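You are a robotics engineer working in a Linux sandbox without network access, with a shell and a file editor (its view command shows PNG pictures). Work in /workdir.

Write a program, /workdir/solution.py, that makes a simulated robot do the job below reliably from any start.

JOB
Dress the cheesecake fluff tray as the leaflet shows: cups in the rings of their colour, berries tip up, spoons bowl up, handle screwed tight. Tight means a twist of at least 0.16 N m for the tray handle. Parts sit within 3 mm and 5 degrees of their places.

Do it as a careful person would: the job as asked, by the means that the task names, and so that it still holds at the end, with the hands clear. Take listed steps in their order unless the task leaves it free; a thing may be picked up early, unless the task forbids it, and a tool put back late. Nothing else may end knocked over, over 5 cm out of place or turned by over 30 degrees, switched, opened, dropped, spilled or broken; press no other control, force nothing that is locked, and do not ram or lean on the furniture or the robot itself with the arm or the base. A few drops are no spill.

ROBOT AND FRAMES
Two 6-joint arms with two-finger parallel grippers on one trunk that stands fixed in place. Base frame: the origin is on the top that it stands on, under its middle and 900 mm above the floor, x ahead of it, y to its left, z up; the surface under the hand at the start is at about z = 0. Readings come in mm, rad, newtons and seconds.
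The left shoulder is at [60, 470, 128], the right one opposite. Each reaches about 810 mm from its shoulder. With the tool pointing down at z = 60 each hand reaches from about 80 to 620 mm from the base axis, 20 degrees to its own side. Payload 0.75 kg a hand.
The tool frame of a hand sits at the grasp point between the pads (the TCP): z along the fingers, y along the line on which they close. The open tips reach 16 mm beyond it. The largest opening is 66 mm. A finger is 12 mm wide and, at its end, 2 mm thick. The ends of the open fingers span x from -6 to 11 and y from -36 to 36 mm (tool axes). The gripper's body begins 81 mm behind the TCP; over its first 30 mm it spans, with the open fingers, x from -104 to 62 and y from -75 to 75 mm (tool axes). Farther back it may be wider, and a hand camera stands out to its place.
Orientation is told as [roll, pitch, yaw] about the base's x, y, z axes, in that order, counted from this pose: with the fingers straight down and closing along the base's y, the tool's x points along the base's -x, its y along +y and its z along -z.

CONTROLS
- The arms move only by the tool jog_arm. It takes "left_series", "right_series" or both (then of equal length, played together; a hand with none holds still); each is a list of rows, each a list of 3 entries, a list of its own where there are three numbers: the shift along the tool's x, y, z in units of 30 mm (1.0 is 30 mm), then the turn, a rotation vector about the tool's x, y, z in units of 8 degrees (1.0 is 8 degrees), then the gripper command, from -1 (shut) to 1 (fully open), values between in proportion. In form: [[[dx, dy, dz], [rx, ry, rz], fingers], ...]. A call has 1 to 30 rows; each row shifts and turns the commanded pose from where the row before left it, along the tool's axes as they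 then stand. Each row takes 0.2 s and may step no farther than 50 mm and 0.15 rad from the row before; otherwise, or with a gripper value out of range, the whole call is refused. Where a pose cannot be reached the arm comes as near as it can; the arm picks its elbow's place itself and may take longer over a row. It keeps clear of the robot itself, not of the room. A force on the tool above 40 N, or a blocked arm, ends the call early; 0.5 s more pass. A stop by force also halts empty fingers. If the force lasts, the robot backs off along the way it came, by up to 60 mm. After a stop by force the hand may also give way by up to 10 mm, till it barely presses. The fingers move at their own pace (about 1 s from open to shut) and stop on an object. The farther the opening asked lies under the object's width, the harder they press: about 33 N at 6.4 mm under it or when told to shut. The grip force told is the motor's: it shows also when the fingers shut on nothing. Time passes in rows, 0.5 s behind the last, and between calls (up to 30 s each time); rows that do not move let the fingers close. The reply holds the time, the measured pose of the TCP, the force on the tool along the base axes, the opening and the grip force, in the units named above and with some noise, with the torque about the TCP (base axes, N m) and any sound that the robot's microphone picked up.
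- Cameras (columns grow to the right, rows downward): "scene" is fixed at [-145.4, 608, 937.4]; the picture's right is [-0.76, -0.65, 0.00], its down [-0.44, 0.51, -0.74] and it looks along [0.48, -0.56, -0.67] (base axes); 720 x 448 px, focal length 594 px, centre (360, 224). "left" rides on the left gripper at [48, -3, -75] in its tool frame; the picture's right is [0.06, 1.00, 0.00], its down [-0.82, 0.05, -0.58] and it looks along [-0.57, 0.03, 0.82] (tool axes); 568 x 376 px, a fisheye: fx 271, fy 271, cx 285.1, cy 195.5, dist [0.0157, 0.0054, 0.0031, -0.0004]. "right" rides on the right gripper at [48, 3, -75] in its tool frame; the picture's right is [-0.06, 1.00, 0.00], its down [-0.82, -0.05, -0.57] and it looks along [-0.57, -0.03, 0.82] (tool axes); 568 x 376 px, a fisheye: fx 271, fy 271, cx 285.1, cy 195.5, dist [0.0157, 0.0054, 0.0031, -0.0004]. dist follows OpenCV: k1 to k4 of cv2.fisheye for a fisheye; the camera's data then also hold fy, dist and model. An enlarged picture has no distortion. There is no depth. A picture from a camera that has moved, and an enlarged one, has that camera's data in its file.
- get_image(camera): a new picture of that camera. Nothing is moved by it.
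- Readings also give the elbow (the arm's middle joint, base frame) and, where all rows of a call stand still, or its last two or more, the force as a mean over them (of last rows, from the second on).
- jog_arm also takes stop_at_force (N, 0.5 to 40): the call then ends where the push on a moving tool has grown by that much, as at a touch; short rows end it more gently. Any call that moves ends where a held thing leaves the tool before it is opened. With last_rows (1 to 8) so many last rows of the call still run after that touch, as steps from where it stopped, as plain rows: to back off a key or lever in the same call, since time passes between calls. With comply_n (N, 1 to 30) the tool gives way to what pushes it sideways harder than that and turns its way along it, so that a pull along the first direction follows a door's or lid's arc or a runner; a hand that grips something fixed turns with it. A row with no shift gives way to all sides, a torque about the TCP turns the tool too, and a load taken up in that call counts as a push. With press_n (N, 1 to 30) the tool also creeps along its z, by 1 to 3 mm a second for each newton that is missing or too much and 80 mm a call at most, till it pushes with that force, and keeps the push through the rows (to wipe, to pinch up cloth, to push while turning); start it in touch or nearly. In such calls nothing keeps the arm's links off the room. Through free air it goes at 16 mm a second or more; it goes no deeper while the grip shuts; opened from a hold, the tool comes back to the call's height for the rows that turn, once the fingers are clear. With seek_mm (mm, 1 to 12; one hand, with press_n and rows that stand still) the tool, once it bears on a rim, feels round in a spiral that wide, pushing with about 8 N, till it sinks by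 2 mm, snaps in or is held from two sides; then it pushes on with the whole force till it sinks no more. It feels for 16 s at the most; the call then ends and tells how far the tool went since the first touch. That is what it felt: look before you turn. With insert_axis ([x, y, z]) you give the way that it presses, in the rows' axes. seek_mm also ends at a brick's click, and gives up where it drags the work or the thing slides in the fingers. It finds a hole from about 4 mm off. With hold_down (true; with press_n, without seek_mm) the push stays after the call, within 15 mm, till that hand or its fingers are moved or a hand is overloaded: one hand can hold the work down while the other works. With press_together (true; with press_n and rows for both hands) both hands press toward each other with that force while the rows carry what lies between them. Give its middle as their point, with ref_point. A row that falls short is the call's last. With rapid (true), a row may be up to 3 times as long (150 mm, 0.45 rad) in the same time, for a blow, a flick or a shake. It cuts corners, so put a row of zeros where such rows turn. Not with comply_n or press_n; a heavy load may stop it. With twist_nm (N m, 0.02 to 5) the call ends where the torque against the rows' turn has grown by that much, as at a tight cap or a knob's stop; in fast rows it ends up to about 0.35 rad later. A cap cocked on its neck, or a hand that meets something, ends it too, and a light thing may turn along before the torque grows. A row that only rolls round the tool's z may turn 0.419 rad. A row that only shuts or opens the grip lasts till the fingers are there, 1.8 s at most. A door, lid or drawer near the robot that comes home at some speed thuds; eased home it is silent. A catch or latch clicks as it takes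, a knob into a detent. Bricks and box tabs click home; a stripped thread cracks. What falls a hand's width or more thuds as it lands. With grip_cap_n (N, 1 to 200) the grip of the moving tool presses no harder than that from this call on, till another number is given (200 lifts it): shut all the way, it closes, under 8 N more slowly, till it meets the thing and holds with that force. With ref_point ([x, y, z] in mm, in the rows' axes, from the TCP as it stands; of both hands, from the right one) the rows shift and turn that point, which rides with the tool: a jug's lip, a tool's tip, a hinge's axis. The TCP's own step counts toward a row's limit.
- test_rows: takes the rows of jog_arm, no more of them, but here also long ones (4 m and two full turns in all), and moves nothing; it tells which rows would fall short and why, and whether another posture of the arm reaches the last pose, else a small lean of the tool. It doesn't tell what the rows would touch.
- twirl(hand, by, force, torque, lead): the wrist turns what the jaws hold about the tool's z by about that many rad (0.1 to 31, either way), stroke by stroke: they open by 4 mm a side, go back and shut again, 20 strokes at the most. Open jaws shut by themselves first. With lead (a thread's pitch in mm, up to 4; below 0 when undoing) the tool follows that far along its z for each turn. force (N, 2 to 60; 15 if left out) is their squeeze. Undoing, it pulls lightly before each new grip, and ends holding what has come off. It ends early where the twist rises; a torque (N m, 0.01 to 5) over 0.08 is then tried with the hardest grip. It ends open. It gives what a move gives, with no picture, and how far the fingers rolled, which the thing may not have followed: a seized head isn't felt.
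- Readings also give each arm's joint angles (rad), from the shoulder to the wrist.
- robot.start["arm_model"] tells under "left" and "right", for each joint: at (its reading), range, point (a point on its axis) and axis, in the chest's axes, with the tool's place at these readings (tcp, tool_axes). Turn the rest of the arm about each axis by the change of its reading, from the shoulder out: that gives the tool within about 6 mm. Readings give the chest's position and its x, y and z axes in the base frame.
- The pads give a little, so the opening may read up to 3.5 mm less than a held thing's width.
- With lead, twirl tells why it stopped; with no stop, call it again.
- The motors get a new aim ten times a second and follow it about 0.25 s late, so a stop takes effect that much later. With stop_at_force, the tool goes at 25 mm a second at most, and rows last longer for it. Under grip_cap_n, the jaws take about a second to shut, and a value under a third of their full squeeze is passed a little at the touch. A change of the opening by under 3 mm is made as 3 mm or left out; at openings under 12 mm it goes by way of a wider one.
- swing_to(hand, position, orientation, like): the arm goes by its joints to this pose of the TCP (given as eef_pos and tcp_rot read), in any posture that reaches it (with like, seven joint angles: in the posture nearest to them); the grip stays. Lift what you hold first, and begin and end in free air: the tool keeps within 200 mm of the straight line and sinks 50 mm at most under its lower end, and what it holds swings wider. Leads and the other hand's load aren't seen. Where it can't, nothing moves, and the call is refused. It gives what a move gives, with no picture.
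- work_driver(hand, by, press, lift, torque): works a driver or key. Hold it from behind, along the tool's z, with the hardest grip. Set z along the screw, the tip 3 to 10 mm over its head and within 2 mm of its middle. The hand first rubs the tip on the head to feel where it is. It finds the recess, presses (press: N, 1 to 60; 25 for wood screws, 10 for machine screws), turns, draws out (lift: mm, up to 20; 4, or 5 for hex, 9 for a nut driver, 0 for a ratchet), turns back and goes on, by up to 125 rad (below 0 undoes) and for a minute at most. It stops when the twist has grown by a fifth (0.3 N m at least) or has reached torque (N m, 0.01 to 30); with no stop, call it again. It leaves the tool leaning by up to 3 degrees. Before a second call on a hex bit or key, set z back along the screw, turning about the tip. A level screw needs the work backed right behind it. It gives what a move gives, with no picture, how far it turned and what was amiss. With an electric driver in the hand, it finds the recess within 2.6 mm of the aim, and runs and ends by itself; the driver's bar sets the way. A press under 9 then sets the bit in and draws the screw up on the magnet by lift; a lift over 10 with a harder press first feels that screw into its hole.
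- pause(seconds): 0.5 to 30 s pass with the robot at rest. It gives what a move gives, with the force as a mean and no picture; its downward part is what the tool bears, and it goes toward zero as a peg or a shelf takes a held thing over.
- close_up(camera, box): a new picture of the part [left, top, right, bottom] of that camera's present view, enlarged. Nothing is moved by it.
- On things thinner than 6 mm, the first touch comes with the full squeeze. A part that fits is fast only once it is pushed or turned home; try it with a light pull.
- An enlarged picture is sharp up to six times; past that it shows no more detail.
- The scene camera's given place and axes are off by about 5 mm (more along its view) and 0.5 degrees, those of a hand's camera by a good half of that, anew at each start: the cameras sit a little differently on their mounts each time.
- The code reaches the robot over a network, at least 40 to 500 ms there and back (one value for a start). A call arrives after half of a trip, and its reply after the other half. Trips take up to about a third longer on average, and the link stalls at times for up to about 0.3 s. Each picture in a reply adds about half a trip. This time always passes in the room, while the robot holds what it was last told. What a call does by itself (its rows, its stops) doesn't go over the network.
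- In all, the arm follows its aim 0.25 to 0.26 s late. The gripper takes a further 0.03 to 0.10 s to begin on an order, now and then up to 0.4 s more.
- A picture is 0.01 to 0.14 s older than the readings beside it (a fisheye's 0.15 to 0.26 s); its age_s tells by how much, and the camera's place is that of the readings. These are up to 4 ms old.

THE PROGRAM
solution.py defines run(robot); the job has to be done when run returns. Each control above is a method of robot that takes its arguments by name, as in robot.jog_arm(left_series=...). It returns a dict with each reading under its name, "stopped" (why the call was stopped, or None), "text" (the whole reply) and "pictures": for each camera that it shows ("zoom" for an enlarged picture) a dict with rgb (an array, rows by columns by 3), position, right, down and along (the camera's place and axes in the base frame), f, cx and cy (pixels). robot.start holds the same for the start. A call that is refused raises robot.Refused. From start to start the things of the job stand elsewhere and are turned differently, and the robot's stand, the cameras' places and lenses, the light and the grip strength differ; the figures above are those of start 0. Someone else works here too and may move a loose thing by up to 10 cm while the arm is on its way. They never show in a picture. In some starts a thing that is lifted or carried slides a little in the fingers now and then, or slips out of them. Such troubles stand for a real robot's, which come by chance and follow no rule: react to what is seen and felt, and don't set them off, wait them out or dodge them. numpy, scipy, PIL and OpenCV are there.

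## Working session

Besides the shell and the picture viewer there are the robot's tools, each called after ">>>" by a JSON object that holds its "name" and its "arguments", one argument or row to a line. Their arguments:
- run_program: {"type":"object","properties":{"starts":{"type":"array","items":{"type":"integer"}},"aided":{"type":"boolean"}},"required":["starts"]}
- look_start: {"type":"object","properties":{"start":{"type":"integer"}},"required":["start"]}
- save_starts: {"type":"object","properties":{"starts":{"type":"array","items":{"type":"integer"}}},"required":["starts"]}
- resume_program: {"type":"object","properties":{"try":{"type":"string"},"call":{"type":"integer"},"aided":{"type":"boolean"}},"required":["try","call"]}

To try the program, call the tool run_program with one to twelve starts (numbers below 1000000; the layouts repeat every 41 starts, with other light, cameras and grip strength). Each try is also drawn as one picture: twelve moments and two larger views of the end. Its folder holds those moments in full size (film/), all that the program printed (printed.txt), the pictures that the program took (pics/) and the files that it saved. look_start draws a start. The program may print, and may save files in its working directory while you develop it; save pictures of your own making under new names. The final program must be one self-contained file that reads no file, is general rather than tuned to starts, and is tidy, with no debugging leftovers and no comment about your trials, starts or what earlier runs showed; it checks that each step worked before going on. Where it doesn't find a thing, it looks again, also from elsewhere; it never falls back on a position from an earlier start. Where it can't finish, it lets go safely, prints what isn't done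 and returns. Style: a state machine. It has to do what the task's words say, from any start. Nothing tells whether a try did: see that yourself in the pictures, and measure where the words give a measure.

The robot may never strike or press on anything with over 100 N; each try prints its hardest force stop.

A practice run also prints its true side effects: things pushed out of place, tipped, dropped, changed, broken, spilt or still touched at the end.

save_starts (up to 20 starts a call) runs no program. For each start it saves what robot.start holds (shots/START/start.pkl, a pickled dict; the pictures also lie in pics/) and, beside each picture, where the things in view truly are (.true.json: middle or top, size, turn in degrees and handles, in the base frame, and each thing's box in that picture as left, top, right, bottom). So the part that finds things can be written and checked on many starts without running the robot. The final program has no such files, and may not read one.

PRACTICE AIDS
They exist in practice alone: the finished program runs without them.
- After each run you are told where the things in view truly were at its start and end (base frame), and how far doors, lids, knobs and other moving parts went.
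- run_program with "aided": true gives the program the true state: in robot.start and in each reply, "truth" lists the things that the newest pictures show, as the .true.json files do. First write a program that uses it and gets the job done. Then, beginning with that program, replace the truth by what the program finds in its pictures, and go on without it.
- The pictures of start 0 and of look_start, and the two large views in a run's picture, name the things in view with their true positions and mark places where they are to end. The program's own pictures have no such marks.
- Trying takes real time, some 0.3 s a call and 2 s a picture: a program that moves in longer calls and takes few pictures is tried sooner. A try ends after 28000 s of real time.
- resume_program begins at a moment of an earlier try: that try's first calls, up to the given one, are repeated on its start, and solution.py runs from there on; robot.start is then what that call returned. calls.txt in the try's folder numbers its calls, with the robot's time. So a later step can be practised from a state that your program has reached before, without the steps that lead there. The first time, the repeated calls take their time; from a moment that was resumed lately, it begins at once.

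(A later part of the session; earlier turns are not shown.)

```bash
cd /workdir && cat src/40_tray.py src/45_shapes.py src/47_scan.py
```

```text
# ---------------------------------------------------------------- the tray and the fingers in a picture

BOARD = 64.0                # height of the board that everything stands on
DECK = BOARD + 18.0         # the tray's upper face
TRAY_RADIUS, RING_RADIUS = 120.0, 29.0
WELLS = 80.0 * around(6)    # tray frame: origin on the deck, x through a vanilla ring
SLEEVES = 104.0 * around(12)[1::2]


def tray_outline():
    """Points of the rings' outer edges and of the deck's rim, with the way to the blue side."""
    spokes, rim = around(48), around(144)
    points = np.vstack([well + RING_RADIUS * spokes for well in WELLS] + [TRAY_RADIUS * rim])
    return points, np.vstack([spokes] * 6 + [-rim]), np.arange(len(points)) >= 6 * len(spokes)


def spot_tray(view):
    """The tray's rough pose from a plan view of the picture, or None."""
    cell, half = 3.0, 150
    ticks = np.arange(-half, half + 1) * cell
    middle = view.hit(view.centre, DECK)
    middle = view.eye + unit(middle - view.eye) * [1, 1, 0] * min(np.linalg.norm(middle - view.eye), 1500) * 0.8
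    grid = np.stack(np.meshgrid(ticks + middle[0], ticks + middle[1], [DECK], indexing="ij"), -1)[:, :, 0]
    pixels = view.project(grid)
    plan = view.colours(pixels)
    lit = view.contains(pixels) & (plan.mean(-1) > 55)
    blue = lit & (warmth(plan) < -0.06) & (warmth(plan) > -0.75)
    evidence = (blue * 1.0 - (lit & (warmth(plan) > 0))).astype(np.float32)
    offsets = np.stack(np.meshgrid(ticks[half - 45:half + 46], ticks[half - 45:half + 46], indexing="ij"), -1)
    best = (0.0, None)
    for angle in np.radians(np.arange(0, 60, 5)):
        wells = WELLS @ rot(UP * angle).T
        ring = np.linalg.norm(offsets[:, :, None] - wells[:, :2], axis=-1).min(-1) < RING_RADIUS
        pattern = np.where(ring, -1.2, np.where(np.linalg.norm(offsets, axis=-1) < TRAY_RADIUS, 1.0, -0.4))
        match = cv2.matchTemplate(evidence, pattern.astype(np.float32), cv2.TM_CCORR) / np.abs(pattern).sum()
        i, j = np.unravel_index(match.argmax(), match.shape)
        if match[i, j] > best[0]:
            best = (match[i, j], frame(grid[i + 45, j + 45], rot(UP * angle)))
    return best[1] if best[0] > 0.33 else None


def turned_like(pose, tray):
    """A pose of the tray, turned by sixths to lie as nearly as it can like another."""
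    return spun(pose, np.round(wrap(bearing(tray[:3, 0]) - bearing(pose[:3, 0])) * 3 / np.pi) * np.pi / 3)


def fit_tray(view, pose):
    """Fits the tray's edges in a picture. Gives its pose, the information on that and the share found."""
    points, blue_side, is_rim = tray_outline()
    for reach in (12, 8, 4, 2, 2):
        world, outward = apply(pose, points), blue_side @ pose[:3, :3].T
        lines = Profiles(view, world, np.cross(outward, UP), outward, reach)
        pixels, strength, warm, blue = lines.best(-lines.slope(warmth(lines.rgb)))
        expected = lines.in_view & ~(is_rim & (np.sum((world - view.eye) * outward, 1) > 0))
        found = (expected & (strength > 0.12) & (warmth(blue) < warmth(warm) - 0.15) & (warmth(blue) < 0.03)
                 & (blue.mean(1) > 45) & (warm.mean(1) > 40))
        if found.sum() < 20:
            return pose, np.zeros((6, 6)), 0.0
        pose, misfit, information = align(view, pose, world[found], pixels[found], lines.normal[found],
                                          max(0.5, reach / 5), [15, 15, 15, 0.1, 0.1, 0.1])
    return pose, information, np.sum(np.abs(misfit) < 0.8) / expected.sum()


def finger_outline(opening):
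    """The edges of the fingertips that the hand's camera sees: points, tangents and outward ways, tool frame."""
    parts = []
    for side in (-1, 1):
        y = side * opening / 2
        for corner, tangent, outward, steps in (
                ([-0.83, y, 15.3], [-0.363, side * 0.102, -1], [0, -side, 0], np.linspace(2, 30, 24)),
                ([-0.83, y, 15.3], [1, 0, 0], [0, -side, 0], np.linspace(2, 8, 6)),
                ([9.23, y + side * 1.65, 15.3], [0.19, side * 0.467, -1], [1, 0, 0.3], np.linspace(2, 22, 24))):
            parts += [(np.array(corner) + step * np.array(tangent), tangent, outward) for step in steps]
    return [np.array(column, float) for column in zip(*parts)]


def fit_fingers(views, mount):
    """The camera's pose on the tool and the information on it, from pictures with the fingers open."""
    points, tangents, outward = finger_outline(views[0].opening)
    blend = copy(views[0])
    blend.pose, blend.rgb = mount, np.mean([view.rgb for view in views], 0)
    hand = frame(mount[:3, 3])
    local = points - mount[:3, 3]
    for reach in (18, 8, 3, 2):
        world = apply(hand, local)
        lines = Profiles(blend, world, tangents, outward, reach)
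        pixels, strength, _, _ = lines.best(lines.slope(np.log(lines.rgb.mean(-1) + 25)))
        found = strength > 0.1
        hand, misfit, information = align(blend, hand, world[found], pixels[found], lines.normal[found],
                                          max(0.5, reach / 5), [4, 4, 4, 0.007, 0.007, 0.007])
    if np.sum(np.abs(misfit) < 0.8) < 0.7 * len(points):
        return None
    return frame(mount[:3, 3]) @ invert(hand) @ mount, loosen(information, 0.15, 0.002)


def loosen(information, shift, turn):
    """The information left when an error of this size is added to a pose."""
    extra = np.diag([shift] * 3 + [turn] * 3) ** 2
    return np.linalg.solve(np.eye(6) + information @ extra, information)


def sighting(view, tray, seen, information):
    """Where the camera stood, given that the tray stands at one pose and was seen at another."""
    correction = tray @ invert(seen)
    camera = correction @ view.pose
    to_tray = np.kron(np.eye(2), correction[:3, :3].T) @ lever(tray[:3, 3] - camera[:3, 3])
    return view.angles, camera, to_tray.T @ loosen(information, 0.12, 0.0007) @ to_tray


# ---------------------------------------------------------------- things and their outlines

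class Shape:
    """A solid lofted about z from (radius, height) levels, with its foot at the origin.

    rings are circles (radius, height) that show as lines, and glass is a clear shape round it.
    With thickness, the half thickness along x at each level, the sections are flat bars.
    """

    def __init__(self, levels, rings=(), thickness=None, glass=None, red=False, facets=36):
        radii, heights = np.array(levels, float).T
        run = np.r_[0, np.cumsum(np.hypot(np.diff(radii), np.diff(heights)))]
        marks = np.unique(np.concatenate([np.linspace(a, b, int((b - a) / 3) + 2) for a, b in zip(run, run[1:])]))
        self.radii, self.heights = np.interp(marks, run, radii), np.interp(marks, run, heights)
        self.radius, self.height, self.red, self.flat = radii.max(), heights.max(), red, thickness is not None
        self.glass, self.roughness = glass, 0.9 if red else 0.25
        if self.flat:
            widths = np.c_[np.interp(marks, run, thickness), self.radii, 0 * marks]
            sections = widths[:, None] * [[1, 1, 0], [-1, 1, 0], [-1, -1, 0], [1, -1, 0]]
        else:
            sections = self.radii[:, None, None] * around(facets)
        self.mesh = sections + self.heights[:, None, None] * UP
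        beside = np.roll(self.mesh, -1, 1)
        normals = unit(np.cross(beside[:-1] - self.mesh[1:], beside[1:] - self.mesh[:-1]))
        caps = np.broadcast_to(UP, normals[:1].shape)
        self.normals = np.concatenate([-caps, normals, caps])
        self.rings = np.reshape([radius * around(facets) + height * UP for radius, height in rings], (-1, facets, 3))

    def edges(self, eye):
        """Middles, spans and outward ways of the edges that show from an eye in the shape's frame."""
        mesh, normals = self.mesh, self.normals
        front = np.sum(normals * (eye - np.concatenate([mesh[:1], mesh])), -1) > 0
        level = front[:-1] != front[1:]
        upright = (front != np.roll(front, 1, 1))[1:-1]
        starts = np.vstack([mesh[level], mesh[:-1][upright], self.rings.reshape(-1, 3)])
        ends = np.vstack([np.roll(mesh, -1, 1)[level], mesh[1:][upright], np.roll(self.rings, -1, 1).reshape(-1, 3)])
        outward = np.vstack([(normals[:-1] + normals[1:])[level], (normals + np.roll(normals, 1, 1))[1:-1][upright],
                             self.rings.reshape(-1, 3) * [1, 1, 0]])
        own = (starts + ends) / 2, ends - starts, unit(outward)
        return [np.vstack(pair) for pair in zip(own, self.glass.edges(eye))] if self.glass else own

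    def corners(self, pose):
        return apply(pose, np.vstack([part.mesh.reshape(-1, 3) for part in (self, self.glass) if part]))

    def resting(self, rotation, point):
        """The pose at which the shape, turned like this, has its middle over a point and touches down at its height."""
        pose = frame(point - rotation[:, 2] * self.height / 2, rotation)
        return shifted(pose, UP * (point[2] - self.corners(pose)[:, 2].min()))

    def hides(self, eye, points, slack):
        """Which points lie behind the solid, grown by slack; all in the shape's frame."""
        way = points - eye
        nearest = -(way[:, :2] @ eye[:2]) / (np.sum(way[:, :2] ** 2, 1) + 1e-9)
        shares = np.c_[nearest, (self.heights - eye[2]) / (way[:, 2:] + 1e-9)]
        probes = eye + shares[..., None] * way[:, None]
        radius = np.interp(probes[..., 2], self.heights, self.radii)
        inside = (np.hypot(probes[..., 0], probes[..., 1]) < radius + slack) & (shares > 0)
        inside &= (probes[..., 2] > self.heights[0] - 0.01) & (probes[..., 2] < self.height + 0.01)
        return np.any(inside & ((1 - shares) * np.linalg.norm(way, axis=1)[:, None] > 1.0), 1)


CUP = Shape([(20.2, 0), (20.2, 14), (22.6, 19), (24.7, 26), (25.8, 32), (26.3, 38), (26.3, 62.5), (22.5, 66.6)],
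            [(26.6, 62.5)], glass=Shape([(24.5, 18), (27.2, 27), (28.2, 36), (28.2, 62)]))
BERRY = Shape([(8, 0), (11.8, 3), (13.5, 9), (13.2, 15), (11.5, 21.5), (7.7, 27), (3.5, 31), (0.8, 32.3)], red=True)
SPOON = Shape([(3.9, 0), (3.5, 28), (2.5, 73), (6, 76), (9, 81.5), (10, 88), (9, 94.5), (6, 100), (2.2, 102.6)],
              thickness=[1.25, 1.25, 1.25, 0.9, 0.7, 0.7, 0.7, 0.7, 0.6])
HANDLE = Shape([(9, 0), (9, 12), (5, 19), (5, 111), (10, 112), (14, 118), (15, 132), (12, 142)],
               [(9, 12), (12, 142)])
TUBE = Shape([(9, 0), (9, 26)], [(8.8, 26), (5.6, 26), (4.5, 25)], facets=24)
SLEEVE = Shape([(7.9, 0), (7.9, 28)], [(7.9, 28), (6.5, 28), (4.6, 26.5)], facets=24)
RING = Shape([(29, -0.1), (29, 0)], [(22.6, 0)], facets=48)
PLATE = Shape([(120, -10), (120, 0)], [(120, 0)], facets=144)
STUD = Shape([(11.1, 0), (11.1, 3.5), (4, 3.6), (4, 16)], [(11.1, 3.5)], facets=24)


def behind_fingers(view, points):
    """Which points the fingers of the hand that took the picture hide."""
    planes = np.array([[0, 0, 1, 16.5], [-1, 0, 0.4, 8.5], [1, 0, 0.26, 14.7],
                       [0, -1, -0.1, -0.8], [0, 1, 0.48, 10.5], [0, 0, -1, 70]])
    hidden = np.zeros(len(points), bool)
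    for side in (-1, 1):
        local = apply(invert(view.hand), np.vstack([view.eye, points])) * [1, side, 1] - [0, view.opening / 2, 0]
        beyond = local @ planes[:, :3].T - planes[:, 3]
        at_eye, at_point = beyond[0], beyond[1:]
        share = at_eye / (at_eye - at_point + 1e-9)
        enter = np.where(at_eye > 0, np.where(at_point > 0, 2, share), 0).max(1)
        hidden |= enter < np.where(at_point > 0, share, 1).min(1)
    return hidden


def in_sight(view, points):
    """The pixels of the points, and which of them the picture shows past the fingers."""
    pixels = view.project(points)
    return pixels, view.contains(pixels) & ~behind_fingers(view, points.reshape(-1, 3)).reshape(pixels.shape[:-1])


def redness(rgb):
    return np.log((rgb[..., 0] + 8) / (rgb[..., 1] + 8))


def red_mask(view):
    """How surely each pixel shows a berry; its seeds are filled in."""
    mask = np.clip((redness(cv2.GaussianBlur(view.rgb, (0, 0), 0.6)) - 0.35) / 0.6, 0, 1)
    size = 2 * int(view.focal / 100) + 1
    return cv2.morphologyEx(mask, cv2.MORPH_CLOSE, cv2.getStructuringElement(cv2.MORPH_ELLIPSE, (size, size)))


def gradients(image):
    return cv2.Sobel(image, cv2.CV_32F, 1, 0) / 8, cv2.Sobel(image, cv2.CV_32F, 0, 1) / 8


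def line_field(rgb):
    """The sharp edges of a picture as vectors at twice their angle."""
    mix = np.float32([[0.33, 1.5, 0], [0.34, -1.5, 1.5], [0.33, 0, -1.5]])
    gx, gy = gradients(cv2.GaussianBlur(np.log(rgb + 20) @ mix, (0, 0), 0.9))
    power = np.sum(gx ** 2 + gy ** 2, -1)
    around_it = cv2.GaussianBlur(power, (0, 0), 2.5) + 4 * np.percentile(power, 35) + 1e-6
    way = unit(np.stack([np.sum(gx ** 2 - gy ** 2, -1), np.sum(2 * gx * gy, -1)], -1))
    return way * np.clip(power / around_it - 0.7, 0, 1.5)[..., None]


def edge_field(view, red, blur=0):
    """A picture's line field, or with red the outward ways of its red patches."""
    if (red, blur) not in view.fields:
        if blur:
            field = cv2.GaussianBlur(edge_field(view, red), (0, 0), blur) * np.hypot(1, blur)
        elif red:
            field = -4 * np.stack(gradients(cv2.GaussianBlur(red_mask(view), (0, 0), 1.0)), -1)
        else:
            field = line_field(view.rgb)
        view.fields[red, blur] = field.astype(np.float32)
    return view.fields[red, blur]


class Outline:
    """The edges that parts (shape, pose) should show in a picture, and how they move with a twist about origin."""

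    def __init__(self, view, parts, origin, others=()):
        self.view, self.red = view, parts[0][0].red
        pieces = []
        for shape, pose in parts:
            points, spans, outward = shape.edges(apply(invert(pose), view.eye))
            pieces.append((apply(pose, points), spans @ pose[:3, :3].T, outward @ pose[:3, :3].T))
        points, spans, outward = (np.vstack(column) for column in zip(*pieces))
        pixels = view.project(points)
        spans = view.project(points + spans / 2) - view.project(points - spans / 2)
        lengths = np.linalg.norm(spans, axis=1)
        keep = view.contains(pixels)
        for shape, pose in parts:
            if not shape.flat:
                keep &= ~shape.hides(*(apply(invert(pose), p) for p in (view.eye, points)), -0.6)
        whole = np.sum(lengths[keep | ~view.contains(pixels)])
        keep &= ~behind_fingers(view, points)
        for shape, pose in others:
            if keep.any() and in_the_way(view.eye, points[keep], pose[:3, 3] + pose[:3, 2] * shape.height / 2,
                                         np.hypot(shape.radius, shape.height / 2)):
                keep &= ~shape.hides(*(apply(invert(pose), p) for p in (view.eye, points)), 0.5)
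        self.points, self.pixels, self.lengths = points[keep], pixels[keep], lengths[keep]
        self.shown = self.lengths.sum() / (whole + 1e-9)
        shifts = np.stack([view.project(self.points + 0.1 * axis) - self.pixels for axis in np.eye(3)], -1) * 10
        self.motion = np.concatenate([shifts, np.cross((self.points - origin)[:, None], shifts)], -1)
        normals = unit(spans[keep, ::-1] * [1, -1])
        self.normals = normals * np.sign(np.einsum("nk,nkj,nj->n", normals, shifts, outward[keep]) + 1e-9)[:, None]
        x, y = self.normals.T
        self.probes = self.normals if self.red else np.c_[x ** 2 - y ** 2, 2 * x * y]
        self.across = np.einsum("nk,nkj->nj", self.normals, self.motion)

    def response(self, pixels, blur=0):
        """How well the picture's edges agree with each edge of the outline, put at these pixels."""
        field = self.view.colours(pixels, edge_field(self.view, self.red, blur))
        return np.einsum("...nk,nk->...n", field, self.probes) * self.view.contains(pixels, 1)

    def merit(self, pixels, slack):
        """The mean response of the outline put at these pixels, each good to slack mm."""
        blur = max(1, round(self.view.scale(self.points.mean(0)) * slack))
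        return np.clip(self.response(pixels, blur), -0.5, 1.0) @ self.lengths / self.lengths.sum()

    def nearest_edges(self, reach):
        """For each edge, how far off along its normal the picture shows one, and how strongly."""
        offsets = np.arange(-2 * reach - 1.5, 2 * reach + 1.6, 0.5)
        response = np.maximum(self.response(self.pixels + offsets[:, None, None] * self.normals), 0)
        peak = np.clip((response * np.exp(-0.5 * (offsets / reach) ** 2)[:, None]).argmax(0), 3, len(offsets) - 4)
        window = peak + np.arange(-3, 4)[:, None]
        near = np.take_along_axis(response, window, 0) ** 2
        return np.sum(near * offsets[window], 0) / (near.sum(0) + 1e-9), np.minimum(np.sqrt(near.max(0)) / 0.5, 1)


def in_the_way(eye, points, centre, radius):
    way = points - eye
    share = np.clip(way @ (centre - eye) / np.sum(way ** 2, 1), 0, 1)
    return np.linalg.norm(eye + share[:, None] * way - centre, axis=1).min() < radius


def covariance(shift, turn, axes=np.eye(3)):
    """The covariance of a twist with these standard deviations along and about the given axes."""
    basis = np.kron(np.eye(2), axes) * np.r_[np.broadcast_to(shift, 3), np.broadcast_to(turn, 3)]
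    return basis @ basis.T + 1e-10 * np.eye(6)


class Fit:
    """Where a picture shows rigid parts (shape, pose) that are expected, with some doubt, to stand about pose.

    Holds the pose found, the information on it, the share of the outline that is in view
    (shown) and the share of that which the picture bears out (score).
    """

    TRIALS = 2500

    def __init__(self, view, parts, pose, doubt, others=()):
        self.view, self.expected, self.others = view, pose, others
        self.parts = [(shape, invert(pose) @ place) for shape, place in parts]
        self.stiffness = np.linalg.inv(doubt)
        self.pose, self.information, self.score, self.shown = pose, np.zeros((6, 6)), 0.0, 0.0
        roughness = view.scale(pose[:3, 3]) * parts[0][0].roughness
        self.grain, self.play = max(1.0, roughness), roughness if parts[0][0].red else 0.1
        outline = self.outline()
        if len(outline.points) >= 12:
            self.pose = nudge(pose, self._search(outline, doubt))
            self._refine()

    def outline(self):
        return Outline(self.view, [(shape, self.pose @ place) for shape, place in self.parts],
                       self.pose[:3, 3], self.others)

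    def _search(self, outline, doubt):
        """The best of many twists, tried ever closer round the best so far on an ever sharper picture."""
        random = np.random.default_rng(0)
        weights = outline.lengths / outline.lengths.sum()
        effect = (outline.across.T * weights) @ outline.across
        blur = int(np.clip(np.sqrt(np.trace(effect @ doubt)) / 4, 1, 8))
        twists, scatter = np.zeros((1, 6)), 1.6 * doubt
        for blur in np.maximum([blur, (blur + 1) // 2, (blur + 3) // 4, 1], int(self.grain / 2)).tolist():
            steps = random.normal(size=(self.TRIALS, 6)) @ np.linalg.cholesky(scatter).T
            twists = np.vstack([twists, twists[np.arange(self.TRIALS) % len(twists)] + steps])
            moved = (twists @ outline.motion.reshape(-1, 6).T).reshape(len(twists), -1, 2) + outline.pixels
            merit = np.minimum(outline.response(moved, blur), 1.0) @ weights
            merit = merit - 0.006 * np.sum(twists @ self.stiffness * twists, 1)
            twists = twists[np.argsort(-merit)[:40]]
            scatter = np.linalg.inv(4 * self.stiffness + effect / (0.7 * blur) ** 2)
        return twists[0]

    def _refine(self):
        """Least squares on the nearest edges, allowing the outline to be a little wider or more oval than modelled."""
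        stiffness = np.diag(np.r_[np.zeros(6), np.full(3, self.play ** -2)])
        stiffness[:6, :6] = self.stiffness
        for reach in np.array([2.5, 2.0, 1.5, 1.5]) * self.grain:
            outline = self.outline()
            if len(outline.points) < 12:
                self.score = 0.0
                return
            offsets, strength = outline.nearest_edges(reach)
            weights = strength * np.minimum(outline.lengths / 12, 1)
            x, y = outline.normals.T
            effect = np.c_[outline.across, np.ones(len(x)), x ** 2 - y ** 2, 2 * x * y]
            change, drift = np.zeros(9), np.r_[difference(self.pose, self.expected), np.zeros(3)]
            for _ in range(5):
                misfit = offsets - effect @ change
                weighted = effect.T * weights / (0.6 * self.grain ** 2 + misfit ** 2)
                normal = weighted @ effect + stiffness
                change = np.linalg.solve(normal, weighted @ offsets - stiffness @ drift)
            self.pose = nudge(self.pose, change[:6])
            self.information = np.linalg.inv(np.linalg.inv(normal)[:6, :6]) - self.stiffness
            borne_out = strength * np.exp(-0.5 * (misfit / (1.2 * self.grain)) ** 2)
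            self.score, self.shown = float(borne_out @ outline.lengths / outline.lengths.sum()), outline.shown


def observe(views, parts, pose, doubt, others=(), camera=(1.3, 0.006)):
    """Weighs what several pictures show of the parts. Gives their pose, the doubt left and the mean score.

    camera tells how far each picture's pose may be off, in mm and rad.
    """
    camera_doubt = covariance(*camera)
    parts = [(shape, invert(pose) @ place) for shape, place in parts]
    borne_out = shown = 0.0
    for view in views:
        fit = Fit(view, [(shape, pose @ place) for shape, place in parts], pose, doubt + camera_doubt, others)
        borne_out, shown = borne_out + fit.score * fit.shown, shown + fit.shown
        if fit.score > 0.3 and fit.shown > 0.3:
            pose = nudge(pose, doubt @ np.linalg.solve(doubt + camera_doubt, difference(fit.pose, pose)))
            doubt = np.linalg.inv(np.linalg.inv(doubt) + loosen(fit.information, *camera))
    return pose, doubt, borne_out / max(shown, 0.6)


def likeliest(views, shape, poses, others, slack):
    """Of these poses of a shape, each good to slack mm, the one that the pictures bear out best."""
    def merit(pose):
        borne_out, shown = 0.0, 0.3
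        for view in views:
            outline = Outline(view, [(shape, pose)], pose[:3, 3], others)
            if outline.shown > 0.2:
                borne_out += outline.shown * outline.merit(outline.pixels[None], slack)[0]
                shown += outline.shown
        return borne_out / shown

    return max(poses, key=merit)


# ---------------------------------------------------------------- looking for things

def lattice(centre, reach, step, heights):
    """Points up to reach (in x, in y) from a centre, indexed by x, y and height."""
    xs, ys = (centre[axis] + np.arange(-far, far, step) for axis, far in enumerate(np.broadcast_to(reach, 2)))
    return np.stack(np.meshgrid(xs, ys, heights, indexing="ij"), -1)


def peaks(merit, width, count):
    """The indices of the highest summits of an array."""
    summits = np.argwhere((merit == maximum_filter(merit, width)) & (merit > 0))
    return sorted(map(tuple, summits), key=lambda index: -merit[index])[:count]


def on_side(azimuth, angle=np.pi / 2):
    """The rotation that tips a standing thing toward an azimuth."""
    return rot(UP * azimuth) @ rot([0.0, angle, 0.0])


def scan_standing(views, shapes, pose, reach, others, count=12):
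    """Slides shapes level, up to reach each way from pose. Gives the poses at which they suit the pictures best."""
    step, tile = 2.5, 12
    cells = lattice([0, 0], reach, step, [0.0])[:, :, 0]
    merit = np.zeros(cells.shape[:2])
    for i, j in product(*(range(0, size, tile) for size in merit.shape)):
        block = np.s_[i:i + tile, j:j + tile]
        middle = cells[block].mean((0, 1))
        place, shown = shifted(pose, middle), 0.3
        for view in views:
            if not view.contains(view.project(apply(place, UP * shapes[0].height / 2)), -15):
                continue
            outline = Outline(view, [(shape, place) for shape in shapes], place[:3, 3], others)
            if outline.shown > 0.25:
                moved = outline.pixels + np.einsum("nkj,abj->abnk", outline.motion[..., :3], cells[block] - middle)
                merit[block] += outline.shown * outline.merit(moved, step / 2.5)
                shown += outline.shown
        merit[block] /= shown
    return [shifted(pose, cells[index]) for index in peaks(merit, 7, count)]


def scan_lying(views, shape, centre, reach, count=6):
    """The poses at which a shape that lies at the height of centre suits plan views of the pictures best."""
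    step, azimuths = 1.25, np.radians(np.arange(0, 360, 5))
    height = apply(shape.resting(on_side(0.0), centre), UP * shape.height / 2)[2]
    cells = lattice(centre, reach + shape.height / 2, step, [height])[:, :, 0]
    field, seen = 0.0, 0.5
    for view in views:
        pixels, shown = in_sight(view, cells)
        shown = cv2.erode(shown.astype(np.uint8), np.ones((5, 5)))[..., None]
        field, seen = field + line_field(view.colours(pixels)) * shown, seen + shown
    field = cv2.GaussianBlur((field / seen).astype(np.float32), (0, 0), 1.0)
    half, merits = int(shape.height / step), []
    for azimuth in azimuths:
        pose = frame(-heading(azimuth) * shape.height / 2, on_side(azimuth))
        eye = apply(invert(pose), 2000 * UP)
        points, spans, _ = shape.edges(eye)
        shown = shape.flat | ~shape.hides(eye, points, -0.6)
        points, (x, y, _) = apply(pose, points[shown]), pose[:3, :3] @ spans[shown].T
        lengths, kernel = np.hypot(x, y) + 1e-9, np.zeros((2 * half + 1, 2 * half + 1, 2), np.float32)
        np.add.at(kernel, tuple(np.rint(points[:, :2] / step).astype(int).T + half),
                  np.c_[x ** 2 - y ** 2, -2 * x * y] / (lengths * lengths.sum())[:, None])
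        merits.append(sum(cv2.filter2D(field[..., k], -1, kernel[..., k], borderType=cv2.BORDER_CONSTANT)
                          for k in range(2)))
    return [shape.resting(on_side(azimuths[k]), np.r_[cells[i, j, :2], centre[2]])
            for k, i, j in peaks(np.array(merits), (9, 13, 13), count)]


def scan_red(views, centre, reach, known, count=5):
    """Points at any height that the pictures agree lie in the thick of a berry other than the known ones."""
    radius = 12.0
    cells = lattice(centre, reach, 4.0, np.arange(radius, DECK + 95, 4.0))
    merit, seen = 0.0, 1.0
    for view in views:
        red, covered = (red_mask(view) > 0.5).astype(np.uint8), np.zeros(view.rgb.shape[:2], np.uint8)
        for point in known:
            cv2.circle(covered, np.rint(view.project(point)).astype(int).tolist(), int(15 * view.scale(point)), 1, -1)
        pixels, shown = in_sight(view, cells)
        shown &= view.colours(pixels, covered) == 0
        depth = view.colours(pixels, cv2.distanceTransform(red * (1 - covered), cv2.DIST_L2, 3))
        depth = depth * np.linalg.norm(cells - view.eye, axis=-1) / view.focal
        merit, seen = merit + shown * np.sqrt(np.clip(1 - np.abs(depth / radius - 1), 0, 1)), seen + shown
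    merit = merit / seen
    return [cells[index] for index in peaks(merit, 7, count) if merit[index] > 0.2]


def find_board(views, tray):
    """The pose of the board's middle and its half sizes, from plan views of its wood."""
    cells, votes = lattice(tray[:3, 3], (300, 520), 5.0, [BOARD])[:, :, 0], 0
    for view in views:
        pixels, shown = in_sight(view, cells)
        rgb = view.colours(pixels)
        wood = (rgb.mean(-1) > 60) & (warmth(rgb) > np.where(rgb[..., 0] > 245, 0.12, 0.28))
        votes = votes + np.where(wood, 1, -1) * (shown & (np.linalg.norm(cells - view.eye, axis=-1) < 480))
    off_tray = np.linalg.norm((cells - tray[:3, 3])[..., :2], axis=-1)
    wood = ((votes > 0) | (off_tray < TRAY_RADIUS)).astype(np.uint8)
    for operation, size in ((cv2.MORPH_CLOSE, 5), (cv2.MORPH_OPEN, 11)):
        wood = cv2.morphologyEx(wood, operation, np.ones((size, size)))
    labels = cv2.connectedComponents(wood)[1]
    middle, size, angle = cv2.minAreaRect(cells[labels == labels.flat[off_tray.argmin()]][:, :2].astype(np.float32))
    return frame([*middle, BOARD], rot(UP * np.radians(angle))), np.array(size) / 2
```

```bash
cd /workdir && cat src/50_room.py src/60_parts.py
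```

```text
# ---------------------------------------------------------------- keeping clear

BACK_WALL, SIDE_WALL = 545.0, 640.0    # the room left to the arms: ahead of the robot and to either side
WAY_MARGIN = 11.0                      # clearance kept on the way, mm
IDLE_HAND = np.array([[0, 0, -20, 55], [0, 0, -90, 90], [-90, 0, -114, 45], [0, 0, -170, 55]], float)


def hand_spheres(opening):
    """Spheres (x, y, z, radius) that cover the gripper, tool frame."""
    spheres = []
    for depth in (0, 5, 11, 18, 26, 35, 45, 55, 66, 78):
        xs = np.linspace(-0.8 - 0.4 * min(depth, 68), 9.2 + 0.26 * min(depth, 68), 2 + depth // 15)
        ys = opening / 2 + np.linspace(0.1 * depth, 1.7 + 0.48 * depth, 2 + depth // 25)
        spheres += [(x, side * y, 15.3 - depth, 0.3) for x in xs for y in ys for side in (-1, 1)]
    spheres += [(x, y, -82, 11) for x in (-10, 10) for y in range(-68, 69, 17)]
    spheres += [(50, 0, -84, 14), (32, 0, -92, 14), (0, 0, -125, 42), (0, 0, -160, 42), (0, 0, -200, 42)]
    spheres += [(x, 0, -114, 32) for x in (-45, -75, -102)]
    return np.array(spheres, float)


def arm_spheres(chain, angles):
    """Spheres that cover the arm from above its shoulder to its wrist."""
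    joints = chain.real(angles)[2]
    shares = np.linspace(0, 1, 8)[:, None]
    centres = np.vstack([joints[1] + (0.5 + shares / 2) * (joints[2] - joints[1]),
                         joints[2] + shares * (joints[4] - joints[2])])
    return np.c_[centres, np.full(len(centres), 42.0)]


def carried(pose, spheres):
    return np.c_[apply(pose, spheres[:, :3]), spheres[:, 3]]


def hand_at(point, azimuth, tilt):
    """The tool pose that has the fingertips at a point."""
    rotation = hand_rotation(azimuth, tilt)
    return frame(point - rotation @ PINCH, rotation)


def between(start, goal, stride):
    change = difference(goal, start)
    steps = int(max(np.linalg.norm(change[:3]), 150 * np.linalg.norm(change[3:])) / stride) + 1
    return [nudge(start, change * share) for share in np.linspace(0, 1, steps + 1)]


def overlap(discs, spheres, gap):
    """Which discs (x, y, radius) come within a gap of the box that holds the spheres in plan."""
    low, high = (spheres[:, :2] - spheres[:, 3:]).min(0), (spheres[:, :2] + spheres[:, 3:]).max(0)
    return np.all((discs[:, :2] + discs[:, 2:] + gap > low) & (discs[:, :2] - discs[:, 2:] - gap < high), 1)


class Room:
    """What an arm has to keep clear of: a floor, the walls, upright posts (x, y, radius, top) and spheres."""

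    def __init__(self, floor, posts=(), spheres=()):
        self.floor = floor
        self.posts = np.reshape(posts, (-1, 4)).astype(float)
        self.spheres = np.reshape(spheres, (-1, 4)).astype(float)

    def clearance(self, spheres):
        """The least gap between these spheres and the room, up to a little over the margin."""
        centres, radii = spheres[:, :3], spheres[:, 3]
        x, y, z = centres.T
        gap = min(WAY_MARGIN + 2, (z - radii).min() - self.floor, SIDE_WALL - (np.abs(y) + radii).max(),
                  BACK_WALL + (0.25 * (z - BOARD) - x - radii).min())
        low = z - radii < self.posts[:, 3].max(initial=0) + gap
        if low.any():
            x, y, z, radius = spheres[low].T[..., None]
            near = (self.posts[:, 3] + gap > (z - radius).min()) & overlap(self.posts[:, :3], spheres[low], gap)
            px, py, girth, top = self.posts[near].T
            beside, above = np.hypot(x - px, y - py) - girth, z - top
            apart = np.where((beside > 0) & (above > 0), np.hypot(beside, above), np.maximum(beside, above))
            gap = (apart - radius).min(initial=gap)
        near = self.spheres[overlap(self.spheres[:, [0, 1, 3]], spheres, gap)]
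        return float((cdist(centres, near[:, :3]) - radii[:, None] - near[:, 3]).min(initial=gap))

    def along(self, poses, spheres):
        """The least clearance of spheres that ride with the tool through these poses."""
        return min(self.clearance(carried(pose, spheres)) for pose in poses)

    def admits(self, arm, path):
        """Whether there is a path of joint angles and the arm's links are clear all along it."""
        return path is not None and all(self.clearance(arm_spheres(arm.chain, angles)) > 0 for angles in path)

    def route(self, arm, goal, spheres):
        """Poses by which the hand, with these spheres, gets from where it is to the goal; None if there are none."""
        start = arm.pose
        ends = [(pose[:3, 3], self.along([pose], spheres) - 1.0) for pose in (start, goal)]
        if ends[1][1] < -1 or not self.admits(arm, arm.reach(goal)):
            return None

        def clear(pose):
            need = min([WAY_MARGIN] + [gap + 0.15 * np.linalg.norm(pose[:3, 3] - end) for end, gap in ends])
            return self.along([pose], spheres) >= need

        def passable(*poses):
            return all(clear(step) for stride in (45.0, 10.0)
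                       for a, b in zip(poses, poses[1:]) for step in between(a, b, stride))

        def gates(end):
            """Poses above an end, some drawn in toward the shoulder or pushed out, that lead straight to it."""
            inward = unit((arm.chain.shoulder - end[:3, 3]) * [1, 1, 0])
            poses = [shifted(end, rise * UP + back * inward)
                     for rise in (0, 12, 25, 40, 55, 70, 90, 115, 145, 180) for back in (0, 30, 70, -40)]
            return [end] + [pose for pose in poses[1:] if arm.chain.strain(pose) < 0.995 and passable(end, pose)]

        def ways():
            yield [start, goal]
            sideways = np.cross(UP, unit((goal - start)[:3, 3] * [1, 1, 0]))
            options = []
            for first, last, detour in product(gates(start), gates(goal), (0, 50, -50, 120, -120)):
                legs = np.linalg.norm(np.diff([pose[:3, 3] for pose in (start, first, last, goal)], axis=0), axis=1)
                options.append((legs @ [1.5, 1, 1.5] + 1.5 * abs(detour), first, detour, last))
            for _, first, detour, last in sorted(options, key=lambda option: option[0]):
                middle = shifted(nudge(first, difference(last, first) / 2), detour * sideways)
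                yield [first] + [middle] * (detour != 0) + [last]

        for way in islice((way for way in ways() if passable(*way)), 150):
            poses = [pose for pose in way if pose is not start and pose is not goal] + [goal]
            if self.admits(arm, arm.trace(poses)):
                return poses
        return None

    def postures(self, arm, choices, opening, way_in):
        """Of (penalty, tool pose, ...) choices, those that the arm can take by their way in, the best first."""
        spheres, rated = hand_spheres(opening), []
        for choice in choices:
            penalty, pose = choice[:2]
            askew = abs(wrap(bearing(facing(pose)) - bearing(pose[:3, 3] - arm.chain.shoulder)))
            if askew < 1.9 and arm.chain.strain(pose) < 0.99 and self.along([pose], spheres) > 2:
                way = way_in(pose)
                gap = self.along([step for a, b in zip(way, way[1:]) for step in between(a, b, 13.0)], spheres)
                strain = max(0.0, max(arm.chain.strain(step) for step in way) - 0.94)
                if gap > 2:
                    rated.append((min(gap, 9) - 100 * strain - 1.5 * askew - penalty, way, choice))
        for _, way, choice in sorted(rated, key=lambda entry: -entry[0]):
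            if self.admits(arm, arm.reach(*way)):
                yield choice


def vantage(arm, point, azimuth, slant, distance):
    """The tool pose whose camera sees a point, clear of the fingers, from this far and this slant off the vertical."""
    rotation = hand_rotation(azimuth, slant - np.radians(12))
    way = heading(azimuth) * np.sin(slant) - UP * np.cos(slant)
    return frame(point - distance * way - rotation @ arm.chain.mount[:3, 3], rotation)


# ---------------------------------------------------------------- the parts and their places

FLAVOURS = {"vanilla": (0.04, 0.14), "strawberry": (0.38, -0.04), "cocoa": (0.36, 0.28)}   # log R/G, log G/B
FLUFF = np.vstack([radius * around(16) for radius in (8, 14, 20)]) + UP * 62               # points of a cup's top


def tint(views, points):
    """The middling hue that pictures show at these points, as log R/G and log G/B."""
    colours = [np.full((1, 3), 255.0)]
    for view in views:
        pixels, shown = in_sight(view, points)
        colours.append(view.colours(pixels)[shown])
    colours = np.vstack(colours)
    peak = colours.max(1)
    colours = colours[np.argsort(peak)[:max(8, np.sum(peak < 250))]] + 8
    return np.median(np.log(colours[:, :2] / colours[:, 1:]), 0)


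def flavours(tints):
    """The flavour of each of up to six tints, two of each at the most."""
    names = [name for name in FLAVOURS for _ in range(2)]
    cost = [[np.sum((hue - FLAVOURS[name]) ** 2) for name in names] for hue in tints]
    return [names[column] for column in linear_sum_assignment(np.reshape(cost, (-1, 6)))[1]]


class Part:
    """A loose thing of the job: where it is believed to be, and how its kind is handled.

    Lengths are in mm. pinch is the height over its foot at which the fingertips take it, waist
    the same when it has fallen over, and tilts are the hand's leans in degrees, the best first.
    hover is how far back and up from there the hand waits and looks. The part is aimed from the
    heights over and low above its seat, trued up at the height near and let go at depth. sure is
    the score of a fit that counts.
    """

    stand = None        # the shape that it comes standing in
    stands_alone = True
    azimuths = np.radians(np.arange(0, 360, 10))
    skews = (0, 180)    # the hand's azimuths from the axis of a fallen one, in degrees
    force = 200
    probe = 1.5         # how far to one side it is tried when it does not go in
    slide = (1.0, 0.6, 4.0), (0.008, 0.025, 0.0)    # how far it may sit off in the fingers: along, across, up

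    def __init__(self, arm, pose):
        self.arm, self.pose = arm, pose
        self.flavour = self.seat = None
        self.lost, self.searches, self.attempts = False, 0, 0

    @property
    def middle(self):
        return apply(self.pose, UP * self.shape.height / 2)

    @property
    def tipped(self):
        return lean(self.pose) > np.radians(25)

    def spheres(self):
        """Spheres that cover the part and what it may slide by, in its own frame."""
        levels = zip(self.shape.radii[::2], self.shape.heights[::2])
        return np.array([[*(radius * spoke + height * UP), 2.0] for radius, height in [(8, -3), *levels]
                         for spoke in around(4 if radius < 8 else 10)])

    def grasps(self):
        """(penalty, tool pose) for the ways in which the hand can take the part."""
        if not self.tipped:
            return [(2.0 * rank, self.pose @ hand_at(UP * self.pinch, azimuth, np.radians(tilt)))
                    for rank, tilt in enumerate(self.tilts) for azimuth in self.azimuths]
        waist, axis = apply(self.pose, UP * self.waist), bearing(self.pose[:3, 2])
        return [(0.03 * abs(tilt) + 0.8 * rise + 5 * abs(np.sin(skew)),
                 hand_at(waist + UP * rise, axis + skew, np.radians(tilt)))
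                for skew in np.radians(self.skews) for rise in (0, 3, 6)
                for tilt in (-42, -36, -28, -14, 0, 14, 28, 40, 48, 54, 60)]

    def way_in(self, tool):
        """The poses by which the open hand comes down to a pose round the part."""
        back, up = (0, 55) if self.tipped else self.hover
        return [shifted(tool, UP * up - back * facing(tool)), shifted(tool, UP * 0.7 * up), tool]

    def rests(self, place):
        """The poses in which the part may come to rest in its seat."""
        return [place]


class Cup(Part):
    name, count, shape, sure = "cup", 6, CUP, 0.43
    pinch, waist, tilts = 47.0, 42.0, (33, 38, 28, 43)
    opening, release, widths = FULL_OPENING, FULL_OPENING, (50, 60)
    hover, lift, over, low, near, depth = (20, 53), 20, 42, 14, 3.5, -1.5
    tolerance = 2.8


class Spoon(Part):
    name, count, shape, sure = "spoon", 6, SPOON, 0.36
    pinch, waist, tilts = 63.0, 63.0, (48, 53, 43, 57)
    opening, release, widths = 30.0, 30.0, (0.3, 9)
    hover, lift, over, low, near, depth = (35, 20), 42, 46, 33, 5.0, -3.0
    stand, stands_alone, azimuths, probe, tolerance = TUBE, False, np.radians([90, 270]), 2.0, 2.8
    slide = (0.5, 0.6, 4.0), (0.008, 0.008, 0.0)

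    def rests(self, place):
        pivot = upright(place) @ frame(UP * 13)
        return [pivot @ frame([0, 0, 0], rot(np.radians([along, across, 0]))) @ frame(-UP * 13)
                for along in (-2.3, 0, 2.3) for across in range(-8, 9, 2)]


class Berry(Part):
    name, count, shape, sure = "berry", 6, BERRY, 0.5
    pinch, waist, tilts = 14.0, 13.0, (38, 44, 32, 50)
    opening, release, widths = 42.0, 37.0, (20, 35)
    hover, lift, over, low, near, depth = (4, 48), 20, 26, 10, 3.0, 0.0
    skews, force, probe, tolerance = range(0, 360, 20), 6.3, 0.0, 1.9
    slide = (0.5, 0.6, 4.0), (0.005, 0.005, 0.0)


class Handle(Part):
    name, count, shape, sure = "handle", 1, HANDLE, 0.45
    pinch, waist, tilts = 124.0, 98.0, (26, 30, 22, 34)
    opening, release, widths = 44.0, 42.0, (7, 33)
    hover, lift, over, low, near, depth = (15, 50), 30, 24, 13, 3.0, -1.0
    stands_alone, tolerance = False, 4.0
    slide = (1.0, 0.6, 4.0), (0.008, 0.012, 0.0)


class Seat:
    """A place on the tray for one part, as the point where its foot goes in the tray's frame."""

    def __init__(self, kind, place, flavour=None, rests_on=None):
        self.kind, self.place, self.flavour, self.rests_on = kind, place, flavour, rests_on
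        self.part, self.done = None, False
        self.blocked = 0            # how often the part would not go in
        self.bias = np.zeros(3)     # how far to aim off, going by how its part came to rest before
        self.offset = None          # how far off its part stands, if a slight shift will put that right

    def __str__(self):
        return " ".join(filter(None, [self.flavour, self.kind.name]))

    def take(self, part):
        self.part, part.seat = part, self

    def vacate(self):
        self.part.seat = None
        self.part, self.done, self.offset = None, False, None


def posts(shape, pose):
    """Upright posts (x, y, radius, top) that hold a shape: one while it stands, a row of them while it lies."""
    points = shape.corners(pose)
    pieces = 1 + int(shape.height * np.sin(lean(pose)) / max(12, shape.radius))
    found = []
    for piece in np.array_split(points[np.argsort(points @ pose[:3, 2])], pieces):
        centre = (piece.min(0) + piece.max(0))[:2] / 2
        found.append([*centre, np.linalg.norm(piece[:, :2] - centre, axis=1).max(), piece[:, 2].max()])
    return found


class Table:
    """What is known of the board, the tray, its seats, the parts and the stands they came in."""

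    DISH = 60.5         # height of the hollow in the fluff over a cup's foot
    WELL = 9.0          # depth of a ring's well
    THREAD = 9.0        # height over the deck at which the handle rests before it is screwed down
    BOSS = 3.0          # and after
    LEAN = 0.04         # a spoon stands firmest with an edge against its sleeve

    def __init__(self, tray, views):
        self.tray, self.parts, self.stands = tray, [], []
        self.board, self.board_size = find_board(views, tray)
        rings = flavours([tint(views, apply(tray, well + 26 * around(24))) for well in WELLS])
        cups = [Seat(Cup, well - UP * self.WELL, flavour) for well, flavour in zip(WELLS, rings)]
        self.seats = (cups + [Seat(Spoon, sleeve + UP * 0.5) for sleeve in SLEEVES]
                      + [Seat(Berry, cup.place + UP * self.DISH, rests_on=cup) for cup in cups]
                      + [Seat(Handle, UP * self.THREAD)])

    def spot(self, seat):
        return apply(self.tray, seat.place)

    def on_tray(self, point):
        return span(point, self.tray[:3, 3]) < TRAY_RADIUS

    def on_board(self, point, margin):
        return np.all(np.abs(apply(invert(self.board), point)[..., :2]) < self.board_size - margin, -1)

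    def seated(self, seat, like):
        """The due pose in a seat that is most like another; a spoon's blade lies along the line of the vanilla rings."""
        pose = upright(frame(self.spot(seat), like[:3, :3]))
        if seat.kind is not Spoon:
            return pose
        line = unit(self.tray[:3, :3] @ next(ring.place for ring in self.seats if ring.flavour == "vanilla") * [1, 1, 0])
        pose = spun(pose, wrap(2 * (bearing(line) - bearing(pose[:3, 1]))) / 2)
        return nudge(pose, np.r_[0, 0, 0, self.LEAN * np.cross(UP, line)])

    def move_tray(self, tray):
        for part in self.parts:
            if part.seat:
                part.pose = tray @ invert(self.tray) @ part.pose
        self.tray = tray

    def fittings(self):
        """The tray's own shapes."""
        return ([(PLATE, self.tray), (STUD, self.tray)] + [(RING, self.tray @ frame(well)) for well in WELLS]
                + [(SLEEVE, self.tray @ frame(sleeve)) for sleeve in SLEEVES])

    def things(self, *without):
        """The shapes of the stands and the parts, but for these."""
        return self.stands + [(part.shape, part.pose) for part in self.parts if part not in without and not part.lost]

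    def solids(self, *without):
        return self.fittings() + self.things(*without)

    def posts(self, *without):
        return np.vstack([posts(*solid) for solid in self.solids(*without)])

    def sight_tray(self, view, spot, *without, held=(), cups=True):
        """How the tray lies round a spot as one picture shows it: the move from where it is believed, or None."""
        filled = [seat.part for seat in self.seats[:6] if cups and seat.done and seat.part not in without]
        near, far = [], self.things(*without, *filled) + list(held)
        for shape, pose in self.fittings() + [(CUP, cup.pose) for cup in filled]:
            (near if shape is PLATE or span(pose[:3, 3], spot) < 115 else far).append((shape, pose))
        for spread in (2.0, 7.0):
            fit = Fit(view, near, frame(spot), covariance([spread, spread, 1.5], 0.0025 * spread), far)
            if fit.score > 0.38:
                return fit.pose @ frame(-spot)
        return None

    def is_free(self, pose, shape):
        """Whether a shape at this pose is clear of all that is known."""
        own, others = np.array(posts(shape, pose)), self.posts()
        others = others[others[:, 3] > shape.corners(pose)[:, 2].min() + 2]
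        return np.all(cdist(own[:, :2], others[:, :2]) > 0.8 * (own[:, 2:3] + others[:, 2]))

    def is_open(self, seat, part):
        """Whether a seat waits for this part, with nothing else lying in it."""
        strays = [other for other in self.parts if other is not part and not (other.seat or other.lost)]
        return (not seat.done and seat.kind is type(part) and seat.flavour == part.flavour
                and (seat.part is part or not (seat.part or part.seat))
                and (seat.rests_on is None or seat.rests_on.done)
                and all(span(other.middle, self.spot(seat)) > part.shape.radius + 8 for other in strays))

    def free_places(self, part, shoulder):
        """A few places on the board with room round them, handy to a shoulder."""
        places = apply(self.board, lattice([0, 0], self.board_size, 25.0, [0.0]).reshape(-1, 3))
        others = self.posts(part)
        room = (cdist(places[:, :2], others[:, :2]) - others[:, 2]).min(1)
        rating = np.minimum(room, 75) - 0.2 * np.abs(np.linalg.norm((places - shoulder)[:, :2], axis=1) - 350)
        usable = self.on_board(places, 65) & (room > part.shape.height / 2 + 20)
        return places[usable][np.argsort(-rating[usable])][:9:3]

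    def rate(self, kind, views, poses, tipped=False, stand=False):
        """(score, pose) for those of these rough poses that suit the pictures and are free, the best first."""
        shapes, others, found = [kind.shape] + [kind.stand] * stand, self.solids(), []
        doubt = covariance(2.5, 0.12) if tipped else covariance([3, 3, 0.5], [0.005, 0.005, 0.25 * kind.shape.flat])
        for pose in poses:
            if tipped or self.is_free(pose, kind.shape):
                middle = frame(apply(pose, UP * kind.shape.height / 2 * tipped))
                seen, _, score = observe(views, [(shape, pose) for shape in shapes], middle, doubt, others)
                pose = seen @ invert(middle) @ pose
                found.append((score, pose if tipped else upright(pose)))
        best = []
        for score, pose in sorted(found, key=lambda entry: -entry[0]):
            if all(span(pose[:3, 3], other[:3, 3]) > 1.7 * kind.shape.radius for _, other in best):
                best.append((score, pose))
        return best

    def find_standing(self, kind, views, centre, reach):
        """(score, pose) of what the pictures show of this kind standing at the height of centre, the best first."""
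        shapes, poses = [kind.shape] + [kind.stand] * (kind.stand is not None), []
        for yaw in np.radians([0, 60, 120] if kind.shape.flat else [0]):
            poses += scan_standing(views, shapes, spun(frame(centre), yaw), reach, self.solids())
        poses = [pose for pose in poses if self.on_board(pose[:3, 3], 16)]
        if kind is Cup:
            poses = [pose for pose in poses
                     if cdist([tint(views, apply(pose, FLUFF))], list(FLAVOURS.values())).min() < 0.3]
        return self.rate(kind, views, poses, stand=kind.stand is not None)

    def find_anywhere(self, part, views, centre, reach):
        """(score, pose) of what may be a lost part round a centre, standing or not, the best first."""
        kind = type(part)
        if kind is Berry:
            known = [other.middle for other in self.parts if isinstance(other, Berry) and not other.lost]
            poses = [self.turn_berry(views, point) for point in scan_red(views, centre, reach, known)]
            return self.rate(kind, views, poses, tipped=True)
        found = self.find_standing(kind, views, np.r_[centre[:2], BOARD], reach)
        poses = [self.seated(seat, np.eye(4)) for seat in self.seats if seat.kind is kind and not seat.part]
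        for level in (BOARD, DECK, DECK + CUP.height - self.WELL):
            for pose in scan_lying(views, kind.shape, np.r_[centre[:2], level], reach):
                middle = apply(pose, UP * kind.shape.height / 2)
                if self.on_board(middle, 0) and self.on_tray(middle) == (level > BOARD):
                    poses.append(pose)
        if kind is Cup:
            poses += scan_standing(views, [CUP], frame(self.tray[:3, 3]), TRAY_RADIUS, self.solids(), 4)
        return sorted(found + self.rate(kind, views, poses + [part.pose], tipped=True), key=lambda entry: -entry[0])

    def turn_berry(self, views, point):
        """The pose of the berry whose thickest part is at a point."""
        turns = [on_side(azimuth, angle) for angle in np.radians(np.arange(0, 180, 21))
                 for azimuth in np.linspace(0, 2 * np.pi, 1 + int(16 * np.sin(angle)), endpoint=False)]
        poses = [frame(point - 13.0 * turn[:, 2], turn) for turn in turns]
        return likeliest(views, BERRY, poses, self.solids(), 1.5)
```

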